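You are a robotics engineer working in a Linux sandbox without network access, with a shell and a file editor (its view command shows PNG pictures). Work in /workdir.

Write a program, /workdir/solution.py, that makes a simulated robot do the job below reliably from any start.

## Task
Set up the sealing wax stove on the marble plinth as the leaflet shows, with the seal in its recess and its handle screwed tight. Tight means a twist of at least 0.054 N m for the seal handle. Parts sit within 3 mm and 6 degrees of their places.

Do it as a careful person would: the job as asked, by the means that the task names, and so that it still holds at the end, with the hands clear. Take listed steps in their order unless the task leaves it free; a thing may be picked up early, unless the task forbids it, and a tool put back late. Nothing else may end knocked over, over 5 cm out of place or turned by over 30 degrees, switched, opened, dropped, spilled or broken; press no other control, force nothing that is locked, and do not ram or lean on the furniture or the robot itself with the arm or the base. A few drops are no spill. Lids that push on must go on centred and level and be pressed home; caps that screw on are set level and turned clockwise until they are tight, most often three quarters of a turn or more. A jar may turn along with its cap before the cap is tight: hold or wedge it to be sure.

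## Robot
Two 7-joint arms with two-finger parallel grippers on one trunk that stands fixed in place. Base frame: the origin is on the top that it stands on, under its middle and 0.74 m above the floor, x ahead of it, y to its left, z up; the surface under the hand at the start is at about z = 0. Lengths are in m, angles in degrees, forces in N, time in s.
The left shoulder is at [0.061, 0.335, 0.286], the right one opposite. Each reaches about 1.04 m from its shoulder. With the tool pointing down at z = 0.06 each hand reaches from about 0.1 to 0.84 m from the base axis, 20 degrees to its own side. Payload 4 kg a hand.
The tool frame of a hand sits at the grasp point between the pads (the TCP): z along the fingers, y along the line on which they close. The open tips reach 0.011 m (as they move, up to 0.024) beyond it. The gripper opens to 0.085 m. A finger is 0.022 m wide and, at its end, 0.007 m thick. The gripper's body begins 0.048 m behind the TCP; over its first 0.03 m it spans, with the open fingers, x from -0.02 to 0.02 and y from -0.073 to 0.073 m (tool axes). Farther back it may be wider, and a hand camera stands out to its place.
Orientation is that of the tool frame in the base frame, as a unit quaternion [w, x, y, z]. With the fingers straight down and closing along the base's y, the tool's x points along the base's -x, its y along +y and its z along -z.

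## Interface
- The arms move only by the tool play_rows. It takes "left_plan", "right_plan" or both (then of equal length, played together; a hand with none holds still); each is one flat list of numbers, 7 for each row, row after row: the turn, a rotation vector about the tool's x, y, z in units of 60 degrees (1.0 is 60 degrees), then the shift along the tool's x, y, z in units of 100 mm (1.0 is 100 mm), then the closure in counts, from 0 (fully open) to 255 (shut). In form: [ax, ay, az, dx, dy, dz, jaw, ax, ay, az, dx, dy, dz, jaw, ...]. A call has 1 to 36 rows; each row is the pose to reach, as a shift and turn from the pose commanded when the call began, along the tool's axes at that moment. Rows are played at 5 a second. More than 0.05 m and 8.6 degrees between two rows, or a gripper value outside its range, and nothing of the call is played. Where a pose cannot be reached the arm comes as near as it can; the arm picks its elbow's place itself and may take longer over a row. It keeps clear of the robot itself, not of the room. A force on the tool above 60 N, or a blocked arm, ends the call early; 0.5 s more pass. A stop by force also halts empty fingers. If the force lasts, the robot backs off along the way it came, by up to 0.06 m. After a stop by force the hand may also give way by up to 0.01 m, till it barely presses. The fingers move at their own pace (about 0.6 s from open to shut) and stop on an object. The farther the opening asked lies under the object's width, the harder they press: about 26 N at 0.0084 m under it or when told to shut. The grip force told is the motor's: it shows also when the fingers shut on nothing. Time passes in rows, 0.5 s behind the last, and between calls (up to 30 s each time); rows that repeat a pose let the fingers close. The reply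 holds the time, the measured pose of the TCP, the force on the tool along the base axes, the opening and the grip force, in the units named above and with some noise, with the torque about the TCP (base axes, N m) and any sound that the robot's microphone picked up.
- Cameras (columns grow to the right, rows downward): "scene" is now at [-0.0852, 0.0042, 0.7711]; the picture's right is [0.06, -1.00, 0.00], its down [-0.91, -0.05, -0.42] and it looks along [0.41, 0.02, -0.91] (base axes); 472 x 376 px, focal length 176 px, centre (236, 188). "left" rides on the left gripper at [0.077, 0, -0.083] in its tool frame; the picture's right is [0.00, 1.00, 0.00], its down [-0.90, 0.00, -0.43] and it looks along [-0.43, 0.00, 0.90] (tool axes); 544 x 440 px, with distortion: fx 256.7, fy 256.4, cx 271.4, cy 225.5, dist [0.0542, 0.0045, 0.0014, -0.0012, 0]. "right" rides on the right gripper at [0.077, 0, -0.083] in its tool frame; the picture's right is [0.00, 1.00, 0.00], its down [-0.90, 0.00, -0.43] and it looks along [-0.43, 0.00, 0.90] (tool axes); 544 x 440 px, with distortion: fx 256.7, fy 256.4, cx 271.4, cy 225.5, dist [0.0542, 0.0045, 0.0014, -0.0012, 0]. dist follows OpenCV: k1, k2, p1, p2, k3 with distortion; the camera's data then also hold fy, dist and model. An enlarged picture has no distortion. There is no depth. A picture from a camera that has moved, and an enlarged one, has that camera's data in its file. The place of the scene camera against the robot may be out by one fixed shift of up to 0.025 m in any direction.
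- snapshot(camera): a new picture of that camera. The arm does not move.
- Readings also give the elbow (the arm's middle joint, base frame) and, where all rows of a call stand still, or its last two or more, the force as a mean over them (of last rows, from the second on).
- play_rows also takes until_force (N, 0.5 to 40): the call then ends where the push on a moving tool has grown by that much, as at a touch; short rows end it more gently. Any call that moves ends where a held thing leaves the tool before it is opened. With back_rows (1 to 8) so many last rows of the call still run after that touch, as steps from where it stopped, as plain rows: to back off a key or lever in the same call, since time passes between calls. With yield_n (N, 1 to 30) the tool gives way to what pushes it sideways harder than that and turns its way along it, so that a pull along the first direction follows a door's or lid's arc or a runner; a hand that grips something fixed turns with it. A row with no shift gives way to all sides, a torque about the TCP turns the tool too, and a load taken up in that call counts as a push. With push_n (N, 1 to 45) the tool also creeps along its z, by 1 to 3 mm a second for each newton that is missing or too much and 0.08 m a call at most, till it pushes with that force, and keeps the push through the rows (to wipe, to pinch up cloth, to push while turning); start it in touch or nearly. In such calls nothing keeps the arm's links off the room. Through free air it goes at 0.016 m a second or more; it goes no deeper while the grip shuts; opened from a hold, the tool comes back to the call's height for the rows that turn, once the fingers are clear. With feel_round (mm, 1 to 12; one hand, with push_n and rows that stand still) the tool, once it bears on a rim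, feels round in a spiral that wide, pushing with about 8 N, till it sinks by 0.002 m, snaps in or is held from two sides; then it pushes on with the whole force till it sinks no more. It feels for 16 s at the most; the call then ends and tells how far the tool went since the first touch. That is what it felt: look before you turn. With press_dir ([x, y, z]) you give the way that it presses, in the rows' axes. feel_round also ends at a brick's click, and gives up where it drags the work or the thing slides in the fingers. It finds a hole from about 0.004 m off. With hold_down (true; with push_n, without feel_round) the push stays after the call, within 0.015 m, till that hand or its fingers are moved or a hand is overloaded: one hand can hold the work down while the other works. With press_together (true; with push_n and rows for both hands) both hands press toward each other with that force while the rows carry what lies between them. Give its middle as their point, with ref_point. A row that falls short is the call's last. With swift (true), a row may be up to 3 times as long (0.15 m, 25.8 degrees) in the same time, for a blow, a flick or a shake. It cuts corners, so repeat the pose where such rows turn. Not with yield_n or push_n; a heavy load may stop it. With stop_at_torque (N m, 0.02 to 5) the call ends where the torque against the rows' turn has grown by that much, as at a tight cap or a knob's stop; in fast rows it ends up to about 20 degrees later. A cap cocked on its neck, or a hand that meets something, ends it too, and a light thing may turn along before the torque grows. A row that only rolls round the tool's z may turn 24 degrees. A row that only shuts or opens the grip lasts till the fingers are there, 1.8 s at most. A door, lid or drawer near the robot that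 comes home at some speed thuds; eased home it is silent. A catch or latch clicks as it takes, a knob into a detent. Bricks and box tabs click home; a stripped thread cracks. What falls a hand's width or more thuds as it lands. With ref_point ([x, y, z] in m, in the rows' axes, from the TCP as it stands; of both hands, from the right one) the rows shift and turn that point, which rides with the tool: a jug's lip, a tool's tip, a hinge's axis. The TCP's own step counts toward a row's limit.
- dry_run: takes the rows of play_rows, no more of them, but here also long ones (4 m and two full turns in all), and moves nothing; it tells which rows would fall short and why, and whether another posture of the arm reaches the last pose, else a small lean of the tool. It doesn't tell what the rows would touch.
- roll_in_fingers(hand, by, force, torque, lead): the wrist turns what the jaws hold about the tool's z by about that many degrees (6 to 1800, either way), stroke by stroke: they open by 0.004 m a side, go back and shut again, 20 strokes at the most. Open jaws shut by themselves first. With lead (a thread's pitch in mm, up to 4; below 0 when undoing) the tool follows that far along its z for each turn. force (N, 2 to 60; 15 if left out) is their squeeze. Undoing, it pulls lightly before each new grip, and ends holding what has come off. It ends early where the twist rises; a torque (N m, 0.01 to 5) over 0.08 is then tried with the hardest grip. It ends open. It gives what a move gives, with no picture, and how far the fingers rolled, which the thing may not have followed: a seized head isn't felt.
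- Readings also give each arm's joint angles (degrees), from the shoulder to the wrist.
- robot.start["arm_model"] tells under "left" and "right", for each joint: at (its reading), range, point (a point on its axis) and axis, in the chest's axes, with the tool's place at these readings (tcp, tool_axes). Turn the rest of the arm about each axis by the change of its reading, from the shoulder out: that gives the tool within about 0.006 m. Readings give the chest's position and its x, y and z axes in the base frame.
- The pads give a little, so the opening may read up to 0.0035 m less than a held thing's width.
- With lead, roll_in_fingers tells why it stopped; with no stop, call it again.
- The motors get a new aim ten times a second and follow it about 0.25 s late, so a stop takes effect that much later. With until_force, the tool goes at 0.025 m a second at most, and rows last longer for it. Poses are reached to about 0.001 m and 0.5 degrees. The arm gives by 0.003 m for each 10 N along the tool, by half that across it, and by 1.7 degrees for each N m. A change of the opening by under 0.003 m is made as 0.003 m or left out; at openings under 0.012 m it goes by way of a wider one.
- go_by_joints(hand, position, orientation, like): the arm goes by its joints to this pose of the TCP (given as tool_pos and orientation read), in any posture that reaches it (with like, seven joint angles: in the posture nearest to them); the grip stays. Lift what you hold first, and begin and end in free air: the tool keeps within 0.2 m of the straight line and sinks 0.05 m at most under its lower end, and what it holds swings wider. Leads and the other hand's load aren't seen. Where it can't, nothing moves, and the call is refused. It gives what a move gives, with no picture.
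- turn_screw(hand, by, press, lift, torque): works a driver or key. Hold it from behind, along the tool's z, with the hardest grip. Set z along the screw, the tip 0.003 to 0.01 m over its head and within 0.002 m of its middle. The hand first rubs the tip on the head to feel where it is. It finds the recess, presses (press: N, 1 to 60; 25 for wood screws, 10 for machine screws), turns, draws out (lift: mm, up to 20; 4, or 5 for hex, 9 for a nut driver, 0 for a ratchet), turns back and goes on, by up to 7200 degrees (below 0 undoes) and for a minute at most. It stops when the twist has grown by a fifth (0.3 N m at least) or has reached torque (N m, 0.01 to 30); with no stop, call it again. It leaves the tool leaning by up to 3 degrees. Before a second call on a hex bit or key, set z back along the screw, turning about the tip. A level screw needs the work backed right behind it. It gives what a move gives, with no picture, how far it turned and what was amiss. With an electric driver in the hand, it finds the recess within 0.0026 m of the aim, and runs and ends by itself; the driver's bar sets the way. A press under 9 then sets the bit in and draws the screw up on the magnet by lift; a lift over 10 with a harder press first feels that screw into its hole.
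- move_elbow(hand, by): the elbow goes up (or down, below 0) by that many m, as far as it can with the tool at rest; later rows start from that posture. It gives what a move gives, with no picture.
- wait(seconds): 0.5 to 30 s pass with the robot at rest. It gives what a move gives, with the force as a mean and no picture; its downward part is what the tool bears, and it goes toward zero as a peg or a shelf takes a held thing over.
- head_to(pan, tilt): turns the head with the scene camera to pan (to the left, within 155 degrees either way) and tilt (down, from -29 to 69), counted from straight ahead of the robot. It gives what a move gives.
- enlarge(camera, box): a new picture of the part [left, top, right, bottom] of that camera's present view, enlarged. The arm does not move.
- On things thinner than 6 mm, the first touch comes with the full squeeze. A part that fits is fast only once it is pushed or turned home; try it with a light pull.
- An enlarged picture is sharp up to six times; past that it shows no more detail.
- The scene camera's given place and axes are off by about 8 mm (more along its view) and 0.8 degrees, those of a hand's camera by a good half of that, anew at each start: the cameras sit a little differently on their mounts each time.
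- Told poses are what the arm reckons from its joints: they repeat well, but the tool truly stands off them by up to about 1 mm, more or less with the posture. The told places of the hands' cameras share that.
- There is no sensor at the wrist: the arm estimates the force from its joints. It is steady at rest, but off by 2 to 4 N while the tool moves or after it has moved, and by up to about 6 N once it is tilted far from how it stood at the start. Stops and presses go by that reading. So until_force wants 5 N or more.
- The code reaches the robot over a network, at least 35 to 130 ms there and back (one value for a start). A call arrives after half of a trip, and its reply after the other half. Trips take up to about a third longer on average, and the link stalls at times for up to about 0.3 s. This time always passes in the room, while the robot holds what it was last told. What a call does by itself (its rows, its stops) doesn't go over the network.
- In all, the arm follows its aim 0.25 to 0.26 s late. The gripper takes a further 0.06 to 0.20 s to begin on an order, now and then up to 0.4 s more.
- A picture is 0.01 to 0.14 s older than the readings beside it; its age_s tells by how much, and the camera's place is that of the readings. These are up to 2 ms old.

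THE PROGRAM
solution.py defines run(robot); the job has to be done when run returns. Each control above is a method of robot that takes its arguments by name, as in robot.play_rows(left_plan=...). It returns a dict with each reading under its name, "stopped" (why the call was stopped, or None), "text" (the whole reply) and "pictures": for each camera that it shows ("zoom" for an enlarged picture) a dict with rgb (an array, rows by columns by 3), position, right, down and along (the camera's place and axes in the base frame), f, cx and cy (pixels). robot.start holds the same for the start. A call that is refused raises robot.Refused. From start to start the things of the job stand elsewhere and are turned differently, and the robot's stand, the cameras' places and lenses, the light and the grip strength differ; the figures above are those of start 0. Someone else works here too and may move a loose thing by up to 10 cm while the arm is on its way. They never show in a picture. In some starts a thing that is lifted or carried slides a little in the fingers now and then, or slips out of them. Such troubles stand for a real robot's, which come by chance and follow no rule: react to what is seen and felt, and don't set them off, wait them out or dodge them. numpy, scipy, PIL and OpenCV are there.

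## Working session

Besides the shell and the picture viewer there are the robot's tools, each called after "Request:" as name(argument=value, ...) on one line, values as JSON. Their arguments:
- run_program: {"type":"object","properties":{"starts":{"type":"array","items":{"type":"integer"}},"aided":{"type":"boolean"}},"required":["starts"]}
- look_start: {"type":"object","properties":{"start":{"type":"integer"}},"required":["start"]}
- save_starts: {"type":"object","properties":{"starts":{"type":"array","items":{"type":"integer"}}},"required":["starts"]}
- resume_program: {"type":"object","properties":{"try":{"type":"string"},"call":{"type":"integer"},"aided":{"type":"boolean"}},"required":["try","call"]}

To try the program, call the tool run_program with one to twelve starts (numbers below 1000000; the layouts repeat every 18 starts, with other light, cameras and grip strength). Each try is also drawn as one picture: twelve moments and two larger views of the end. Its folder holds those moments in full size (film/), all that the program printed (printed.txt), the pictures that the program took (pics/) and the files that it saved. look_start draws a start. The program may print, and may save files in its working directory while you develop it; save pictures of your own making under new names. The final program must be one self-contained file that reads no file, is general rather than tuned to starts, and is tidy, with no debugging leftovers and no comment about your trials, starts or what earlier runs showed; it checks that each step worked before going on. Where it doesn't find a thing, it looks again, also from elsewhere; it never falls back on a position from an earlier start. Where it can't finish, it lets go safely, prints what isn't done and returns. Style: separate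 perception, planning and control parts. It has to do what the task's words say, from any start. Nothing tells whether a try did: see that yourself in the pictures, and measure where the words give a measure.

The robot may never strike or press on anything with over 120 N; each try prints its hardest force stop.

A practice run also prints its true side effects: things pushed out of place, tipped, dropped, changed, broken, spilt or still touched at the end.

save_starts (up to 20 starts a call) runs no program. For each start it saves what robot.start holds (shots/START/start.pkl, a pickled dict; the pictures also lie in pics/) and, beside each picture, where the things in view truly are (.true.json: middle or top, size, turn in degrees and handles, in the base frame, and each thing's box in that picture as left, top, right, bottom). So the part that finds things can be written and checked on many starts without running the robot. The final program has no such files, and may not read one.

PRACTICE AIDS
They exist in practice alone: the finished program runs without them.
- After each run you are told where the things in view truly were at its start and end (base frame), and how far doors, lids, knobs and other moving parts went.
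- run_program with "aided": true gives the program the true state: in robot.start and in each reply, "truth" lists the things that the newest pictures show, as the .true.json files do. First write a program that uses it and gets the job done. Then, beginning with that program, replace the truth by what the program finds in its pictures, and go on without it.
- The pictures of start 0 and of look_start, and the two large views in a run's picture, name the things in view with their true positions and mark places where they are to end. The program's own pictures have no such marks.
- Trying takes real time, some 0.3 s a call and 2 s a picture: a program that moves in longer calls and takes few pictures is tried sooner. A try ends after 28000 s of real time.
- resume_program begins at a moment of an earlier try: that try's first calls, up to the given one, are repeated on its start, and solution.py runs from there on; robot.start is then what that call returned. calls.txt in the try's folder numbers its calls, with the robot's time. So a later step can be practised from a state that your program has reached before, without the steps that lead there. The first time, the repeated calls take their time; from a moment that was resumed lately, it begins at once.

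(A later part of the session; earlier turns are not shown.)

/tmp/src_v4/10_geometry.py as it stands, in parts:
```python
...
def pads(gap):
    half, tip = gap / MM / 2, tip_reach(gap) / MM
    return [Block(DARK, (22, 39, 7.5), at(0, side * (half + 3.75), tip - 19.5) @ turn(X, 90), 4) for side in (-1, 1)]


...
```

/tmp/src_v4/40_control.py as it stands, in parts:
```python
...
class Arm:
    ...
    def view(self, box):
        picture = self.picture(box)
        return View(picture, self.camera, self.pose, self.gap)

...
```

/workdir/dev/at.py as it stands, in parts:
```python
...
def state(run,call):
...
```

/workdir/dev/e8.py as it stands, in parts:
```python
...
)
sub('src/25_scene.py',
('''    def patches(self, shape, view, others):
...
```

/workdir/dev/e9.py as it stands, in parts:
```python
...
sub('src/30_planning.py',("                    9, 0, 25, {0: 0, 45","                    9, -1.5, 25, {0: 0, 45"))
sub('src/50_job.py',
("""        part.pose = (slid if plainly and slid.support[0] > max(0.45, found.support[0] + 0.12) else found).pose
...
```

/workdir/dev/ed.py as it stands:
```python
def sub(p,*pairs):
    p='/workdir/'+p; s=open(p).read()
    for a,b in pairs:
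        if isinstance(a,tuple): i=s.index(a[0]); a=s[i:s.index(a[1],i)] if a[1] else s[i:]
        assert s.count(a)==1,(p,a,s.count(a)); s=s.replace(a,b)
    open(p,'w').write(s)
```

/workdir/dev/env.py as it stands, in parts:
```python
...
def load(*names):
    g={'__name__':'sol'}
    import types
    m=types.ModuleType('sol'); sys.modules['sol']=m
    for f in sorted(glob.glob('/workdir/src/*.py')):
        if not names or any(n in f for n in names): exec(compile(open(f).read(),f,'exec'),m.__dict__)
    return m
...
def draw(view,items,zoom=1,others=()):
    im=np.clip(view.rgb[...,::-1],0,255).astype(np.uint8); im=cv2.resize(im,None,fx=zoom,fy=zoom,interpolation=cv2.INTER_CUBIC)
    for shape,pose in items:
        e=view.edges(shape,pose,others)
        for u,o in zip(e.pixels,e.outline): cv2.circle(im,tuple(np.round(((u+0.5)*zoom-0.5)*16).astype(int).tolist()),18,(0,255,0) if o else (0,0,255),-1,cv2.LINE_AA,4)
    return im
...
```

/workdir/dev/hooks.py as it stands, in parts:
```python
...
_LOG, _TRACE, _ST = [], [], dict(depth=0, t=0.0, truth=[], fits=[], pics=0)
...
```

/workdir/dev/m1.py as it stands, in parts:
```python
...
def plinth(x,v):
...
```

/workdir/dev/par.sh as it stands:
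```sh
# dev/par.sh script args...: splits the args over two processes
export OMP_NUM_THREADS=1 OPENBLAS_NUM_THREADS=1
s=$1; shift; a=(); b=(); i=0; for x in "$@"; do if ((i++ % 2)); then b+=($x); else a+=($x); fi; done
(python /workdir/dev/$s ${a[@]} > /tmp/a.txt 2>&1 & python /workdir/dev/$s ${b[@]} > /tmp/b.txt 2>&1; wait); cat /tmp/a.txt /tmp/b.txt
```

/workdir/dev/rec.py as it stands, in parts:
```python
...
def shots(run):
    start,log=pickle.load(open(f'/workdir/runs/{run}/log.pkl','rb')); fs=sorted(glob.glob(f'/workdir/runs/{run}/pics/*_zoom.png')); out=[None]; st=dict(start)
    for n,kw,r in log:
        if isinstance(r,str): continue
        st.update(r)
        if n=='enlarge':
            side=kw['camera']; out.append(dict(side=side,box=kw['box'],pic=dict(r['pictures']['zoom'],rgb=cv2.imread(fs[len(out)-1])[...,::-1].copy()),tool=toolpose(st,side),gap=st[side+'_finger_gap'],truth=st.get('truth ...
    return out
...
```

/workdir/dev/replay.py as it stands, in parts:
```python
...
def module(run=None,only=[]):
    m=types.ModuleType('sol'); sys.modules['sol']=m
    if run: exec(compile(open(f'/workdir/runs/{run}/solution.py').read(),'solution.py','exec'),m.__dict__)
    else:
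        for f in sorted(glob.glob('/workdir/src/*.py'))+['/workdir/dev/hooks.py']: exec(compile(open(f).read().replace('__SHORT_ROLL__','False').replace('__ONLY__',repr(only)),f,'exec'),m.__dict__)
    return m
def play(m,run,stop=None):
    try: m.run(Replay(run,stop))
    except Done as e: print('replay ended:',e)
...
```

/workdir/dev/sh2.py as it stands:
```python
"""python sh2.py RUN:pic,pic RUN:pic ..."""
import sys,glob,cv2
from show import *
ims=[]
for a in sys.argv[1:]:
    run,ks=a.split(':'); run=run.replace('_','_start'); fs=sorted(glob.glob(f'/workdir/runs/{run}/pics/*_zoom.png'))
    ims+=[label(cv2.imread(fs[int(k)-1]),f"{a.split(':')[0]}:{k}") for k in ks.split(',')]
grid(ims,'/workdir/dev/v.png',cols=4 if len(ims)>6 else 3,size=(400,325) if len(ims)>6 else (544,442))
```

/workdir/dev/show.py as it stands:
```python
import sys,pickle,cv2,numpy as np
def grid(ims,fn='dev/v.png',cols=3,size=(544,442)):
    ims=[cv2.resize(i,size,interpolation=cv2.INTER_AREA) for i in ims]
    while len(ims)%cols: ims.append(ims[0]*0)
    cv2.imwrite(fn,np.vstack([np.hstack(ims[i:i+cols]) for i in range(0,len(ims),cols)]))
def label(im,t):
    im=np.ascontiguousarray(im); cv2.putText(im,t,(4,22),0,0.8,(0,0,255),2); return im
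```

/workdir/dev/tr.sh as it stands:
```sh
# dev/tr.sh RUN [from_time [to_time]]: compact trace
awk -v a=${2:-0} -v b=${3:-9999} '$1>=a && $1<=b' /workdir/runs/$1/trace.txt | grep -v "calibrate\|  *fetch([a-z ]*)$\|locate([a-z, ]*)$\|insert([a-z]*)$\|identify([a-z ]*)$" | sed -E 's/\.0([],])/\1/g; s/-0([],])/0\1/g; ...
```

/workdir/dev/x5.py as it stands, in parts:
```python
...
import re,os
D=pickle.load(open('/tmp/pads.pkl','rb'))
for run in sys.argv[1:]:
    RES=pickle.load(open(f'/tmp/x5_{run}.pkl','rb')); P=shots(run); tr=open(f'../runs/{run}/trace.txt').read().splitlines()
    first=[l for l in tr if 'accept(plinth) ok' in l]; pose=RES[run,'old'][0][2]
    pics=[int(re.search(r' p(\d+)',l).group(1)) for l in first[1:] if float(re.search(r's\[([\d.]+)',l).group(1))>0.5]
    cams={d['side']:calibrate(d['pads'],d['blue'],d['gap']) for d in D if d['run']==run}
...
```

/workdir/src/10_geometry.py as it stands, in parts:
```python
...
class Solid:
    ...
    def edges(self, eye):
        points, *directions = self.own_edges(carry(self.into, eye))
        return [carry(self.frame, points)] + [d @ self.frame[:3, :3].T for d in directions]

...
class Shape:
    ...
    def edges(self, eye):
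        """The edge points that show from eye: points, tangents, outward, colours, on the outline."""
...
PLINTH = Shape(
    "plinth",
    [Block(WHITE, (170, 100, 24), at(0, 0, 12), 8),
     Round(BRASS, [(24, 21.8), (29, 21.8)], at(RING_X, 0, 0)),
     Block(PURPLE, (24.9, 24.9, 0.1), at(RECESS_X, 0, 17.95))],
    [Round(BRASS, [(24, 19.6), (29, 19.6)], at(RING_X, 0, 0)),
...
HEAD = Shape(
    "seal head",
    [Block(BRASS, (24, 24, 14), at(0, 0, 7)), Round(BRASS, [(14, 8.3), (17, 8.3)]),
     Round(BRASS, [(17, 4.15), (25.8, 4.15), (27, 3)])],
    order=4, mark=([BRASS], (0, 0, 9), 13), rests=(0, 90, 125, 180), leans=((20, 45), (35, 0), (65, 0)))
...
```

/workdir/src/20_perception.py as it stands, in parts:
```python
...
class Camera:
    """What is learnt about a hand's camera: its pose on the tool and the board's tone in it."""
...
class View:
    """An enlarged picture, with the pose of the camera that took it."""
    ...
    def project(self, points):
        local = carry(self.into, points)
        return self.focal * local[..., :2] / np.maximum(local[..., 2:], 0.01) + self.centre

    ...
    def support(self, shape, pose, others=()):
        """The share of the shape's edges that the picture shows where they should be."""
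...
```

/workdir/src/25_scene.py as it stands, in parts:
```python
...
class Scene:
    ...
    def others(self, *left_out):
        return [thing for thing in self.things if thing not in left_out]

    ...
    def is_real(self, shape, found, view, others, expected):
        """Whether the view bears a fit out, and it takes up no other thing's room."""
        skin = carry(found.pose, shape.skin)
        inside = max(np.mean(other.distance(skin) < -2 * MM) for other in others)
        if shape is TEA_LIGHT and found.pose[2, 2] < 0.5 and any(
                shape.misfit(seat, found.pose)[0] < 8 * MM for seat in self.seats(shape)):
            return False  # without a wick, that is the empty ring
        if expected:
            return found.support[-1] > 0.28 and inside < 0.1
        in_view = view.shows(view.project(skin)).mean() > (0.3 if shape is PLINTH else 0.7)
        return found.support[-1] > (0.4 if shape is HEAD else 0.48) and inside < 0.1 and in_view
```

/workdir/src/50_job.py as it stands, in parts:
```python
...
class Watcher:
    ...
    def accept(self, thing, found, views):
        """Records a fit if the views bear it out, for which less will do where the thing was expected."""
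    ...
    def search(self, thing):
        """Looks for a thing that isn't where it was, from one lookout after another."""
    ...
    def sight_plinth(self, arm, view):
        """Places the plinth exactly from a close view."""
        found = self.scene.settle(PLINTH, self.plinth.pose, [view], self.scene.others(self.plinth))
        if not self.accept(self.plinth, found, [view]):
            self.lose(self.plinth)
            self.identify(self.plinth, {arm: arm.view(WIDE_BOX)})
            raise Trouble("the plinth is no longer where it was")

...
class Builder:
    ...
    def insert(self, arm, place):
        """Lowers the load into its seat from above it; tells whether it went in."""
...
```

View /workdir/dev/v.png

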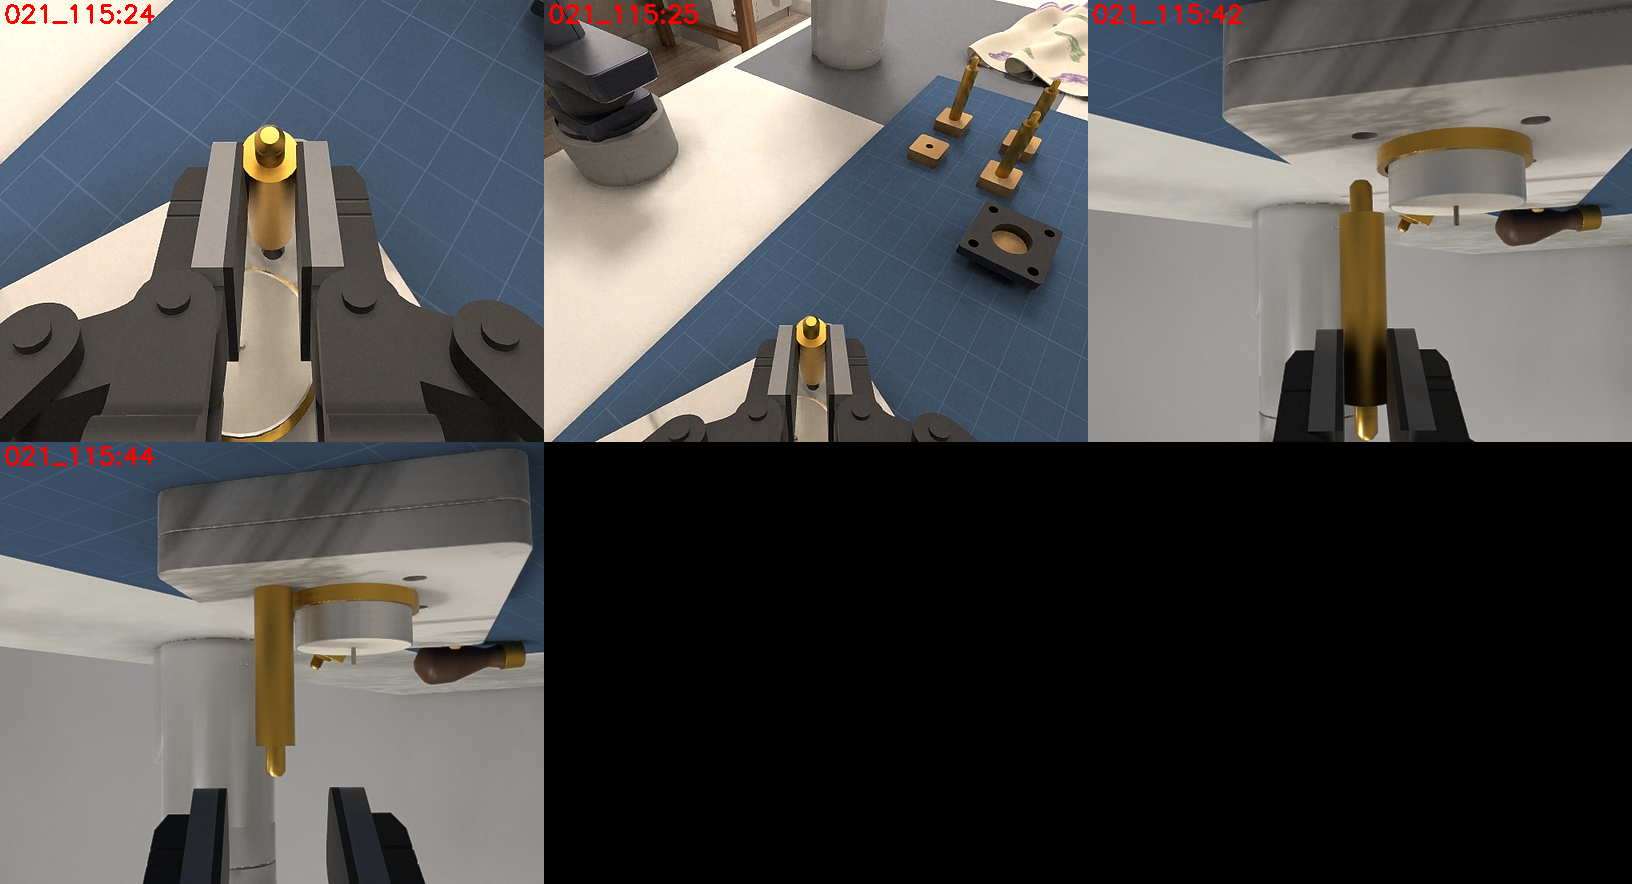

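```bash
cd /workdir/dev && cat > x7.py <<'E'
from env import *
from rec import shots
import re,os
D=pickle.load(open('/tmp/pads.pkl','rb'))
for run in sys.argv[1:]:
    RES=pickle.load(open(f'/tmp/x5_{run}.pkl','rb')); P=shots(run); tr=open(f'../runs/{run}/trace.txt').read().splitlines()
    pose=RES[run,'old'][0][2]
    cams={d['side']:Camera(d['old'][0][0],d['blue']) for d in D if d['run']==run}
    for l in tr:
        if 'accept(plinth)' in l and ' d[' in l:
            k=int(re.search(r' p(\d+)',l).group(1)); v=View(P[k]['pic'],cams[P[k]['side']],P[k]['tool'],P[k]['gap']); e=v.edges(PLINTH,pose)
            s=float(re.search(r's\[([\d.]+)',l).group(1))
            if e.weights.sum()<25 or s<0.42: print(run,k,len(e.weights),round(e.weights.sum()),l[l.index('accept')+14:][:60])
E
bash par.sh x7.py $(cd ../runs; ls -d 02[01]*)
```

```text
021_start115 24 10 7  NO s[0.0] d[0.0,0.0,0.4] r[-0.0,0.2,0.0]
021_start115 29 6 5  NO s[0.0] d[-0.0,-0.0,-0.1] r[0.0,-0.0,0.0]
021_start115 90 282 207  ok s[0.4] d[-0.4,-0.8,0.3] r[-0.1,-0.0,0.1]
021_start111 48 329 230  ok s[0.34] d[0.6,-0.7,0.0] r[0.0,0.1,0.0]
021_start111 62 157 125  ok s[0.36] d[6.9,-0.1,-0.3] r[-0.1,-0.0,0.0]
021_start111 63 249 168  ok s[0.38] d[-5.8,3.6,0.3] r[-0.1,-0.0,-0.3]
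021_start111 70 175 138  NO s[0.28] d[-0.7,-2.5,0.1] r[-0.0,0.0,-2.0]
```

```bash
cd /workdir && python - <<'E'
import sys; sys.path.insert(0,'dev')
from ed import sub
sub('src/25_scene.py',("""        return found.support[-1] > (0.4 if shape is HEAD else 0.48) and inside < 0.1 and in_view""",
"""        return found.support[-1] > {PLINTH: 0.33, HEAD: 0.4}.get(shape, 0.48) and inside < 0.1 and in_view"""))
sub('src/50_job.py',('''        """Places the plinth exactly from a close view."""
''','''        """Places the plinth exactly from a close view, unless the hand hides it there."""
        if view.edges(PLINTH, self.plinth.pose).weights.sum() < 25:
            return
'''))
E
W=170 bash dev/tr.sh 021_start115 515 700; for r in 108 109 110 113 114 118 119 120 121 122; do echo == $r; W=140 bash dev/tr.sh 021_start$r | grep "DROP\|NO\|TROUBLE\|POSTURE\|REFUSED\|SOUND"; done
```

```text
 520.8 c278 p69 travel(left) ok [193,-255,104] lean22 j[54,45,-36,96,47,30,34]
 521.8 c280 p70 accept(head) ok s[0.66,0.58] d[-2.5,2,-2.3] r[-0.5,0.3,0.8]
 534.8 c281 p70 creep() ok left[-1.3,-0.1,-0.2]
 538.7 c284 p70 fetch(head) TROUBLE the fingers didn't get hold of it
 546.9 c286 p70 travel(left) ok [200,-247,98] lean28 j[68,39,-1,101,-43,21,-61]
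 547.9 c290 p73 accept(head) ok s[0.56] d[-49.3,-21.1,-4.4] r[-5.8,33.1,18.3]
 556.0 c291 p73 travel(left) ok [158,-283,97] lean20 j[74,45,0,84,-24,40,-114]
 557.0 c293 p74 accept(head) ok s[0.56,0.64] d[1.5,0.9,-0.2] r[-0.1,0.1,0.3]
 563.2 c294 p74 creep() ok left[0.4,-1.2,-0.1]
 564.4 c296 p75 sight_load(left) s[0.6,0.57] d[0.8,0,0.2] r[-0.6,0.3,-0.1] L[2,2.6,2.4] r[1.6,-0.6,0.2] gap23.9
 565.5 c297 p75 set_down(left)
 576.4 c303 p75 travel(left) ok [246,29,54] lean19 j[42,35,0,120,-31,36,-44] cpu2.1
 577.4 c305 p76 sight_load(left) s[0.65,0.67] d[0,0,0] r[-0.1,0.1,0] L[-0.3,-0.1,-0.3] r[-0.2,1.3,-0.8] gap23.9
 580.3 c306 p76 creep() ok left[-0.1,0.2,8.4]
 583.5 c310 p77 accept(head) ok s[0.69] d[-0.1,-0.7,-0.4] r[0,-0.1,0.4]
 588.1 c311 p77 travel(left) ok [240,25,114] lean0 j[60,23,2,120,-1,38,-87]
 589.1 c313 p78 accept(head) ok s[0.69,0.71] d[0.5,0.3,-0.1] r[0,0,-0.1]
 595.0 c314 p78 creep() ok left[-0.8,0.6,-0.3]
 596.2 c316 p79 sight_load(left) s[0.66,0.68] d[0.3,0.3,-0.3] r[-0.3,0.2,-0.2] L[-0.3,-0.1,-1.4] r[-0.5,0.7,0] gap23.9
 605.4 c322 p79 travel(left) ok [280,-190,79] lean1 j[67,47,-1,79,1,54,-44]
 606.4 c324 p80 sight_load(left) s[0.63,0.65] d[0,0,0] r[0,0,0] L[0.1,0,0.6] r[-0.8,-2.3,0.2] gap23.9
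 606.4 c324 p80 accept(plinth) ok s[0.63] d[-2.4,-0.4,0.1] r[0,0.2,0]
 608.0 c325 p80 creep() ok left[0,-0.4,-0.5]
 609.0 c327 p81 sight_load(left) s[0.64,0.65] d[0,0,0] r[0,0,0] L[0,0,0.5] r[-0.7,-2.6,0] gap23.9
 609.0 c327 p81 accept(plinth) ok s[0.64] d[0.1,-0.1,0] r[0,0.1,-0.1]
 612.4 c328 p81 creep() ok left[-0.1,0.2,3]
 615.5 c332 p82 accept(plinth) ok s[0.69] d[-0.8,0.1,0.2] r[0,0,0]
 615.5 c332 p82 is_seated(head) ok s[0.6] d[-0.4,-0.2,-0.5] r[0.5,-1,-0.4]
 615.5 c332 p82 install(handle)
 623.0 c334 p82 travel(left) ok [224,-325,102] lean33 j[61,49,-31,91,76,30,-104]
 624.2 c336 p83 accept(handle) ok s[0.72] d[-5.3,1.7,-0.1] r[0,0.1,0.2]
 629.5 c337 p83 creep() ok left[-0.9,-0.3,-1.3]
 630.7 c339 p84 sight_load(left) s[0.67,0.68] d[0.4,-0.6,-0.2] r[0.1,0.2,0] L[0.4,-0.8,-0.5] r[1,1.2,-0.5] gap28.3
 632.4 c340 p84 set_down(left)
 646.1 c345 p84 travel(left) ok [257,47,87] lean53 j[30,54,-1,91,-27,83,-19] cpu3.3
 647.1 c347 p85 sight_load(left) s[0.65,0.66] d[-0.1,0.2,0] r[0,0,0] L[-0.6,0.2,-0.1] r[-0.2,0.1,0] gap28.3
 650.2 c348 p85 creep() ok left[-0.3,0.2,8.6]
 653.3 c352 p86 accept(handle) ok s[0.59] d[-1.3,-0.6,0.4] r[-0.3,-0.2,-0.1]
 657.4 c353 p86 travel(left) ok [238,46,153] lean0 j[59,16,1,120,0,44,29]
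 658.4 c355 p87 accept(handle) ok s[0.59,0.56] d[1.1,1.9,-1.1] r[0.2,0.1,18.2]
 664.7 c356 p87 creep() ok left[-0.5,0.7,0.1]
 665.9 c358 p88 sight_load(left) s[0.5,0.5] d[-0.1,-0.6,0] r[0,-0.3,0] L[-0.1,-0.5,-0.1] r[-0.1,-0.4,0] gap28.9
 673.5 c362 p88 travel(left) ok [277,-189,140] lean1 j[67,43,0,75,-1,62,2] cpu1.6
 674.5 c364 p89 sight_load(left) s[0.46,0.5] d[0.5,0,-0.1] r[0.1,-0.2,0] L[0.2,0.1,-0.7] r[0.6,-1.1,0] gap28.9
 674.5 c364 p89 accept(plinth) ok s[0.48] d[0.3,4.4,0.2] r[0,-0.2,-0.1]
 676.1 c365 p89 creep() ok left[-0.1,-0.1,-0.8]
 677.1 c367 p90 sight_load(left) s[0.48,0.51] d[0.1,0,-0.1] r[0,-0.1,0] L[-0.2,0.1,-0.8] r[0.5,-0.7,0] gap28.9
 677.1 c367 p90 accept(plinth) ok s[0.4] d[-0.4,-0.8,0.3] r[-0.1,0,0.1]
 681.5 c369 p90 creep() NO left[0,-0.1,7.4]
 698.1 c370 p90 STOP play_rows stopped in row 3 (left hand): it sank and bears again, or is held from two sides; the commanded pose is now the measured one
 698.1 c370 p90 feel_way_in() went[4.8,2,-5.5]
 698.1 c370 p90 screw_in(left)
== 108
 558.2 c246 p65 POSTURE off [-4,0,-4,0,1,0,-1]
== 109
== 110
 378.8 c206 p58 POSTURE off [4,0,4,0,-1,0,1]
== 113
== 114
== 118
== 119
 106.5 c51 p20 creep() NO left[0,0.3,4.6]
 114.0 c58 p21 creep() NO left[-0.5,0,4.1]
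 235.4 c128 p37 travel(left) TROUBLE it has slipped out of the fingers
 458.0 c260 p65 travel(left) TROUBLE it has slipped out of the fingers
 458.7 c261 p65 POSTURE off [3,18,13,18,0,-34,169]
 502.2 c276 p69 travel(left) TROUBLE it has slipped out of the fingers
== 120
 305.6 c169 p51 POSTURE off [-2,3,-1,2,5,-4,0]
 307.2 c170 p51 travel(right) TROUBLE it has slipped out of the fingers
 369.9 c207 p60 accept(head) NO s[0.02] d[18.3,3.5,0.1] r[0,0,4.8]
 369.9 c207 p60 locate(left,head) TROUBLE it is no longer where it was
 416.0 c228 p64 travel(right) TROUBLE it has slipped out of the fingers
== 121
 358.4 c213 p59 POSTURE off [0,-4,0,13,0,-9,-7]
 360.0 c214 p59 travel(left) TROUBLE it has slipped out of the fingers
== 122
 140.4 c61 p25 creep() NO left[0.1,-0.3,9.4]
 278.9 c146 p43 is_seated(pillar) NO s[0.08,0.05] d[-2.2,7,0.5] r[-3.4,4.6,0]
 363.6 c186 p54 POSTURE off [-16,-6,1,16,5,-12,12]
 365.3 c187 p54 travel(left) TROUBLE it has slipped out of the fingers
 573.9 c302 p78 creep() NO left[0.6,-0.2,8.6]
```

```bash
cd /workdir && W=150 bash dev/tr.sh 021_start119 88 130; echo; W=150 bash dev/tr.sh 021_start122 132 165;  W=150 bash dev/tr.sh 021_start122 255 310; echo;  W=150 bash dev/tr.sh 021_start120 362 385; cd dev; python sh2.py 021_115:70,71 021_119:20,21 021_122:25,43
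```

```text
 88.0 c40 p17 travel(right) ok [259,260,142] lean10 j[69,44,-2,73,-3,54,22]
 89.1 c42 p18 accept(pillar) ok s[0.61] d[0.2,1.2,0.1] r[0,0,0]
 96.1 c43 p18 creep() ok left[0.1,0.2,-0.3]
 97.5 c45 p19 sight_load(right) s[0.38,0.39] d[0.2,-0.1,0] r[0,-0.1,0] L[0.3,0.4,-0.3] r[1.4,-0.4,0] gap12.0
 102.1 c47 p19 travel(right) ok [279,89,106] lean10 j[55,32,-3,105,-10,36,55]
 103.2 c49 p20 sight_load(right) s[0.2,0.32] d[-0.1,0,0] r[0,0,0] L[-0.6,1.2,-5] r[6,2.2,0.1] gap12.0
 103.2 c49 p20 accept(plinth) ok s[0.69] d[-0.4,-0.1,0.4] r[0,0.1,-0.1]
 106.5 c51 p20 creep() NO left[0,0.3,4.6]
 109.3 c54 p20 travel(right) ok [279,89,106] lean10 j[56,32,-2,105,-11,36,56]
 110.4 c56 p21 sight_load(right) s[0.23,0.29] d[-0.1,0.1,0] r[0,0,0] L[-0.3,0.4,0.3] r[0.5,0.3,0] gap12.0
 110.4 c56 p21 accept(plinth) ok s[0.67] d[0.4,0.2,0.1] r[0,0,0.1]
 114.0 c58 p21 creep() NO left[-0.5,0,4.1]
 114.8 c59 p21 set_down(right)
 122.2 c64 p21 travel(right) ok [401,-107,82] lean10 j[24,31,-2,114,-16,34,93]
 123.2 c66 p22 sight_load(right) s[0.21,0.47] d[-0.9,2.7,-8.6] r[7.2,2.9,0.1] L[-0.9,2.7,-8.6] r[7.2,2.9,0.1] gap12.0
 126.1 c67 p22 creep() ok left[-0.3,-0.4,11.8]
 129.6 c71 p23 accept(pillar) ok s[0.48] d[5.3,-23.6,-31] r[-50.7,-84.6,-71.3]

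 132.4 c54 p23 travel(right) ok [321,-55,106] lean14 j[34,26,0,119,-24,36,-75]
 133.5 c56 p24 sight_load(right) s[0.47,0.6] d[-0.6,0.9,-2.7] r[-2.6,-0.6,0] L[-0.6,0.9,-2.7] r[-2.6,-0.6,0] gap12.0
 133.5 c56 p24 accept(plinth) ok s[0.68] d[0,0.3,-0.1] r[0.1,0,0]
 135.1 c57 p24 creep() ok left[-0.5,0,-0.2]
 136.1 c59 p25 sight_load(right) s[0.61,0.61] d[0,0,0] r[0,0,0] L[-0.4,0.6,-0.5] r[-0.4,-0.2,0] gap12.0
 136.1 c59 p25 accept(plinth) ok s[0.69] d[-0.1,0.2,0] r[0,0,0]
 140.4 c61 p25 creep() NO left[0.1,-0.3,9.4]
 145.5 c62 p25 STOP play_rows stopped in row 3 (right hand): it sank and bears again, or is held from two sides; the commanded pose is now the measure
 145.5 c62 p25 feel_way_in() went[-2,2.4,-8.9]
 148.8 c66 p26 accept(plinth) ok s[0.71] d[-0.5,-0.5,-0.1] r[0,0,0.1]
 148.8 c66 p26 is_seated(pillar) ok s[0.67] d[-0.2,0.3,-0.3] r[-0.2,0.3,0]
 148.8 c66 p26 install(pillar)
 156.3 c67 p26 travel(right) ok [300,-580,220] lean0 j[-48,11,-1,111,0,58,-104]
 161.2 c69 p26 travel(left) ok [288,334,138] lean20 j[-2,20,-1,123,1,57,0]
 162.2 c71 p27 accept(pillar) ok s[0.67] d[1,0.1,0] r[-0.1,0.1,0]
 255.2 c127 p39 sight_load(left) s[0.42,0.35] d[0.3,-0.3,0] r[0,-0.1,0] L[0.3,-0.3,0.6] r[-0.5,-0.8,0] gap11.5
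 264.5 c133 p39 travel(left) ok [320,-9,107] lean3 j[56,31,2,106,2,43,-101]
 265.5 c135 p40 sight_load(left) s[0.17,0.43] d[0.2,0.1,-4.6] r[0.8,-0.8,0] L[0.2,0.1,-4.6] r[0.8,-0.8,0] gap11.5
 265.5 c135 p40 accept(plinth) ok s[0.78] d[-0.5,-0.8,-0.2] r[-0.2,-0.1,-0.1]
 267.1 c136 p40 creep() ok left[0.1,0.1,-0.2]
 268.2 c138 p41 sight_load(left) s[0.4,0.41] d[0,0,0] r[0,0,0] L[-0.1,-0.2,-0.2] r[0.1,0.2,0] gap11.5
 268.2 c138 p41 accept(plinth) ok s[0.78] d[0,-0.1,0.1] r[0,0,0.1]
 271.5 c139 p41 creep() ok left[0.5,0,7.4]
 274.9 c143 p42 accept(plinth) ok s[0.73] d[0.4,0.4,0] r[0.1,0,0]
 277.2 c144 p42 travel(left) ok [319,56,189] lean15 j[38,12,2,120,-19,41,-113]
 278.9 c146 p43 accept(plinth) ok s[0.79] d[0.3,0.3,-0.1] r[0.1,0.1,0.1]
 278.9 c146 p43 is_seated(pillar) NO s[0.08,0.05] d[-2.2,7,0.5] r[-3.4,4.6,0]
 285.6 c148 p43 travel(left) ok [329,10,155] lean10 j[42,25,-1,106,-13,49,-95]
 286.6 c153 p47 accept(pillar) ok s[0.57] d[-12.3,17.2,-18.5] r[89.1,-33.5,-34.5]
 302.6 c154 p47 travel(left) ok [342,61,122] lean30 j[20,32,-1,112,-36,52,-46]
 303.6 c156 p48 accept(pillar) ok s[0.6,0.49] d[-0.1,0.1,-0.1] r[-0.1,0,-0.1]

 363.0 c202 p58 accept(plinth) ok s[0.75] d[0.6,-0.2,0.2] r[0,0,-0.1]
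 363.0 c202 p58 is_seated(spoon) ok s[0.82] d[-0.4,0.3,-0.3] r[0.7,-0.7,-0.3]
 363.0 c202 p58 install(head)
 368.3 c204 p58 travel(left) ok [165,-112,103] lean0 j[52,40,-38,101,32,50,1]
 369.9 c207 p60 accept(head) NO s[0.02] d[18.3,3.5,0.1] r[0,0,4.8]
 369.9 c207 p60 locate(left,head) TROUBLE it is no longer where it was
 369.9 c207 p60 search(head)
 379.2 c208 p60 travel(left) ok [202,-112,303] lean12 j[50,26,-47,83,31,80,-100]
 380.6 c211 p62 accept(head) ok s[0.51] [147.4,-17.7,13.5]
```

View /workdir/dev/v.png

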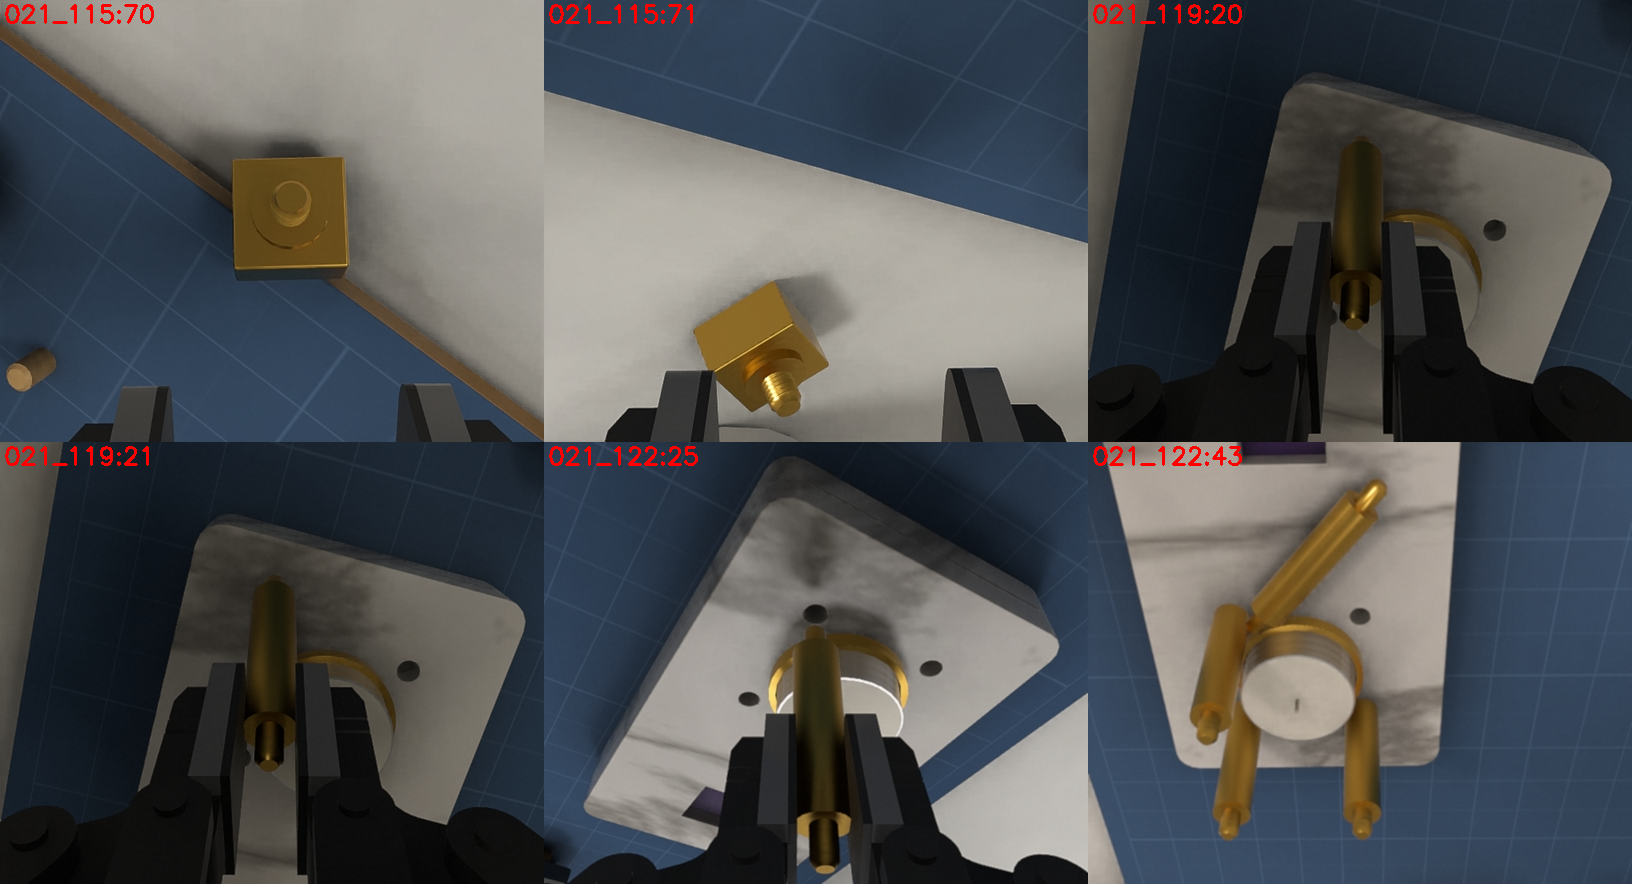

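```bash
cd /workdir/dev && cat > x8.py <<'E'
from at import *
ims=[]
for run,call,pic in (('021_start119',45,19),('021_start119',49,20),('021_start119',66,22),('021_start122',127,39),('021_start122',135,40),('021_start122',138,41)):
    sc,T,arms,V,P=state(run,call); a=arms[P[pic]['side']]; th=T[a['load']]; v=V[pic]
    v.rgb=255*(v.rgb/255)**0.6
    im=draw(v,[(th.shape,th.pose)],2); c=(v.project(th.middle)*2).astype(int); x0=np.clip(c[0]-272,0,544);y0=np.clip(c[1]-330,0,884-660)
    ims.append(label(im[y0:y0+660,x0:x0+544],f'{run[-3:]}:{pic}'))
grid(ims,'v.png',3,(544,660))
E
python x8.py
```

```text
replay ended: end
replay ended: end
replay ended: end
replay ended: end
replay ended: end
replay ended: end
```

View /workdir/dev/v.png

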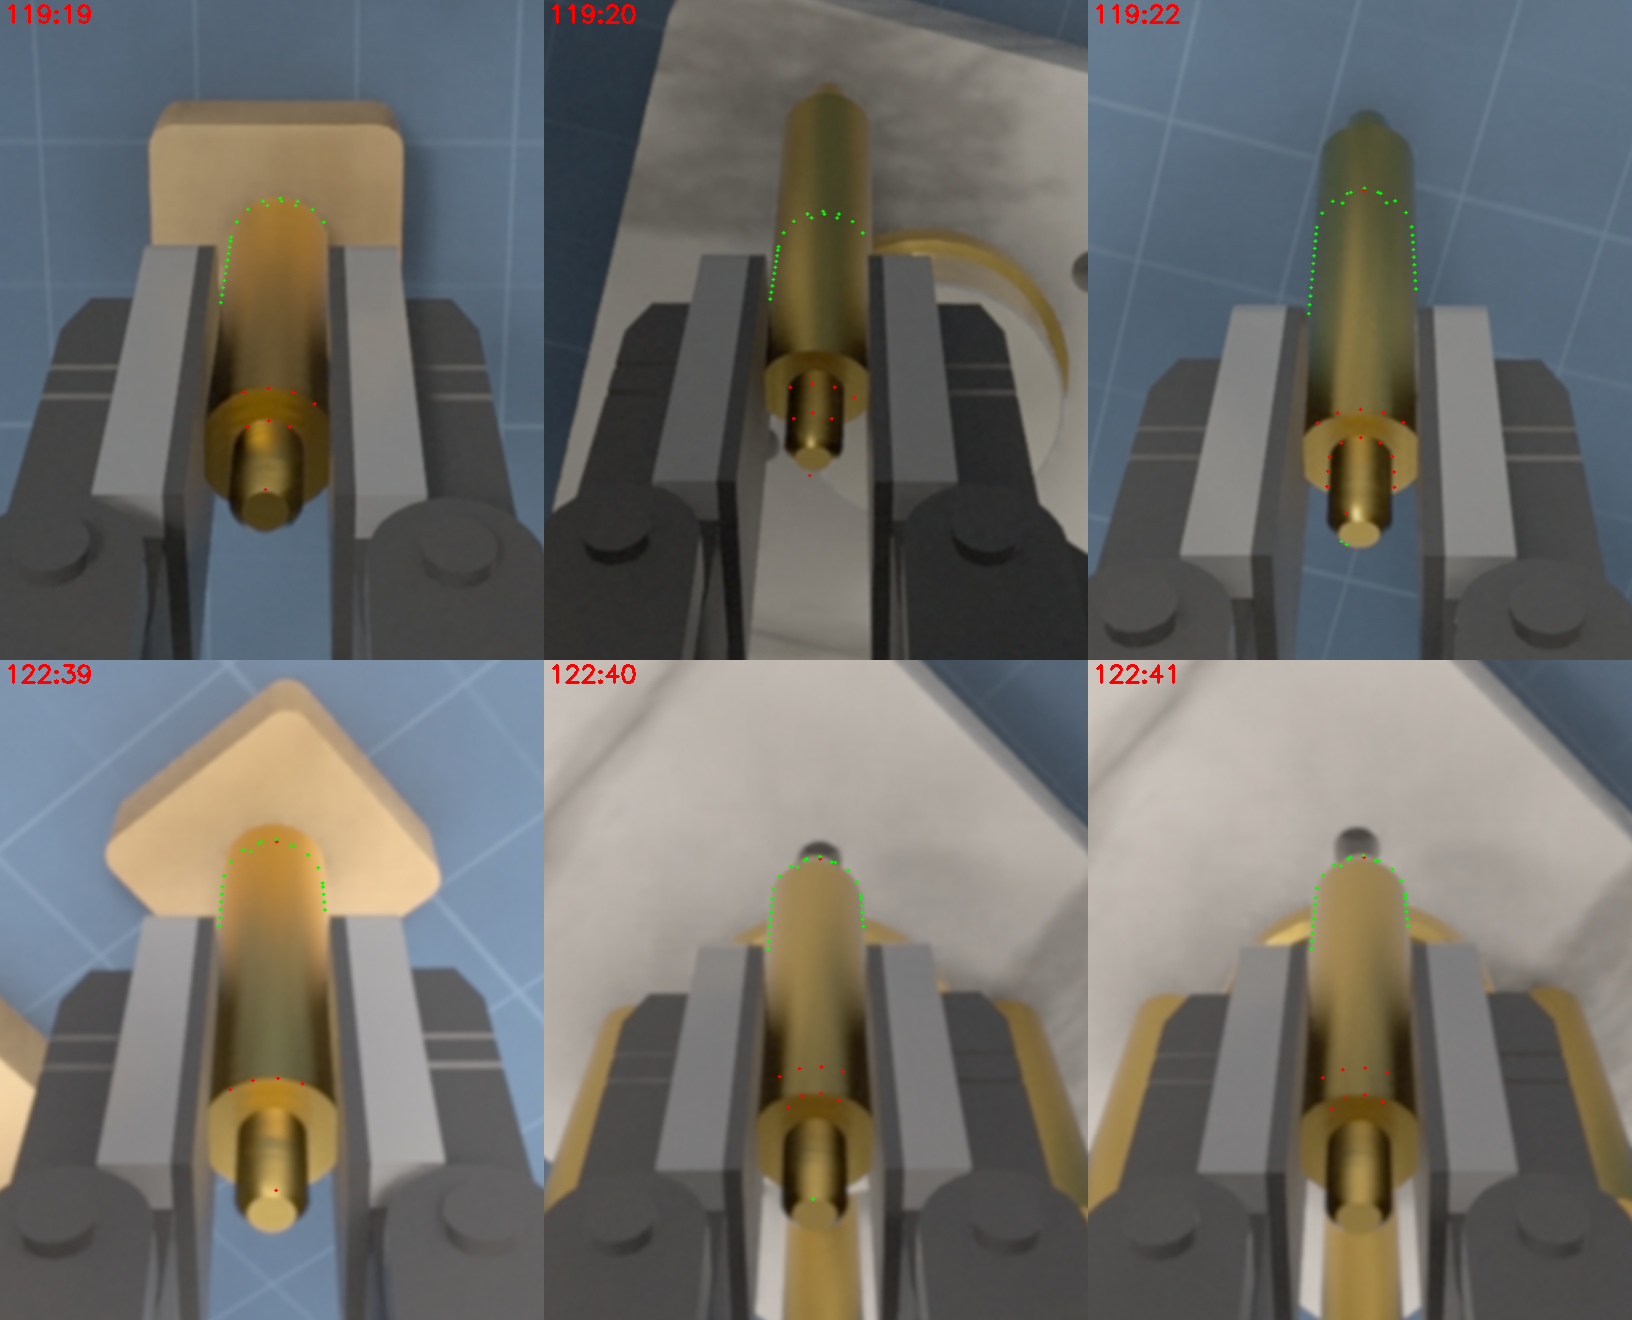

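```bash
cd /workdir/dev && cat replay.py; cat > x9.py <<'E'
import replay,pickle,sys
for run in sys.argv[1:]:
    m=replay.module(run); out=[]
    def spy(name):
        f=getattr(m.Watcher,name)
        def g(s,arm,view,*a,**k):
            part=arm.load; rec=dict(run=run,pic=m._ST['pics'],shape=part.shape.name,prior=part.pose.copy(),tool=arm.pose,resting=k.get('resting',False),others=[(o.shape.name,o.pose.copy()) for o in s.scene.others(part)],gap=arm.gap,side=arm.side,t=m._ST['t'])
            f(s,arm,view,*a,**k); rec['after']=part.pose.copy(); rec['mount']=arm.camera.mount; rec['blue']=arm.camera.blue; rec['s']=[x.support[0] for x in m._ST['fits'][-2:]]; out.append(rec)
        setattr(m.Watcher,name,g)
    spy('sight_load')
    replay.play(m,run,9999); pickle.dump(out,open(f'/tmp/loads_{run}.pkl','wb')); print(run,len(out))
E
(time bash par.sh x9.py $(cd ../runs; ls -d 02[01]*)) 2>&1 | tail -42
```

```text
"""python dev/replay.py RUN [src]: runs the program of that try (or the present sources) on its recorded replies"""
import sys,glob,pickle,cv2,types,numpy as np
class Done(BaseException): pass
class Replay:
    replay=1
    class Refused(Exception): pass
    def __init__(s,run,stop=None):
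        s.start,s.log=pickle.load(open(f'/workdir/runs/{run}/log.pkl','rb')); s.k=0; s.p=0; s.stop=stop
        s.pics=sorted(glob.glob(f'/workdir/runs/{run}/pics/*_zoom.png'))
    def __getattr__(s,name):
        def call(**kw):
            if s.k>=len(s.log) or s.k==s.stop: raise Done('end')
            n,k,r=s.log[s.k]; s.k+=1
            if n!=name: raise Done(f'call {s.k}: recorded {n}, asked {name}')
            if isinstance(r,str): raise s.Refused(r)
            r=dict(r)
            if n=='enlarge':
                r['pictures']={'zoom':dict(r['pictures']['zoom'],rgb=cv2.imread(s.pics[s.p])[...,::-1].copy())}; s.p+=1
            return r
        return call
def module(run=None,only=[]):
    m=types.ModuleType('sol'); sys.modules['sol']=m
    if run: exec(compile(open(f'/workdir/runs/{run}/solution.py').read(),'solution.py','exec'),m.__dict__)
    else:
        for f in sorted(glob.glob('/workdir/src/*.py'))+['/workdir/dev/hooks.py']: exec(compile(open(f).read().replace('__SHORT_ROLL__','False').replace('__ONLY__',repr(only)),f,'exec'),m.__dict__)
    return m
def play(m,run,stop=None):
    try: m.run(Replay(run,stop))
    except Done as e: print('replay ended:',e)
if __name__=='__main__':
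    m=module(None if len(sys.argv)>2 else sys.argv[1]); play(m,sys.argv[1]); print('\n'.join(m._TRACE))
Still running in the background as job /tmp/bash_jobs.1000/826c5d388188 (pid 8605).
```

```bash
tail -45 /tmp/bash_jobs.1000/826c5d388188/stdout | grep -v "^replay ended: end" | tail -24; ls /tmp/loads_*.pkl | wc -l
```

```text
020_start125 33
The stove is set up and the seal's handle is tight.
021_start109 29
seal handle: the plinth is no longer where it was
Stopped: the plinth isn't to be seen anywhere
The stove is set up and the seal's handle is tight.
021_start111 31
The stove is set up and the seal's handle is tight.
021_start114 31
The stove is set up and the seal's handle is tight.
021_start118 31
spoon: it has slipped out of the fingers
seal head: it is no longer where it was
seal head: it has slipped out of the fingers
The stove is set up and the seal's handle is tight.
021_start120 33
plate: it has slipped out of the fingers
spoon: it has slipped out of the fingers
The stove is set up and the seal's handle is tight.
021_start122 36

real	18m50.525s
user	36m28.668s
sys	0m11.704s
18
```

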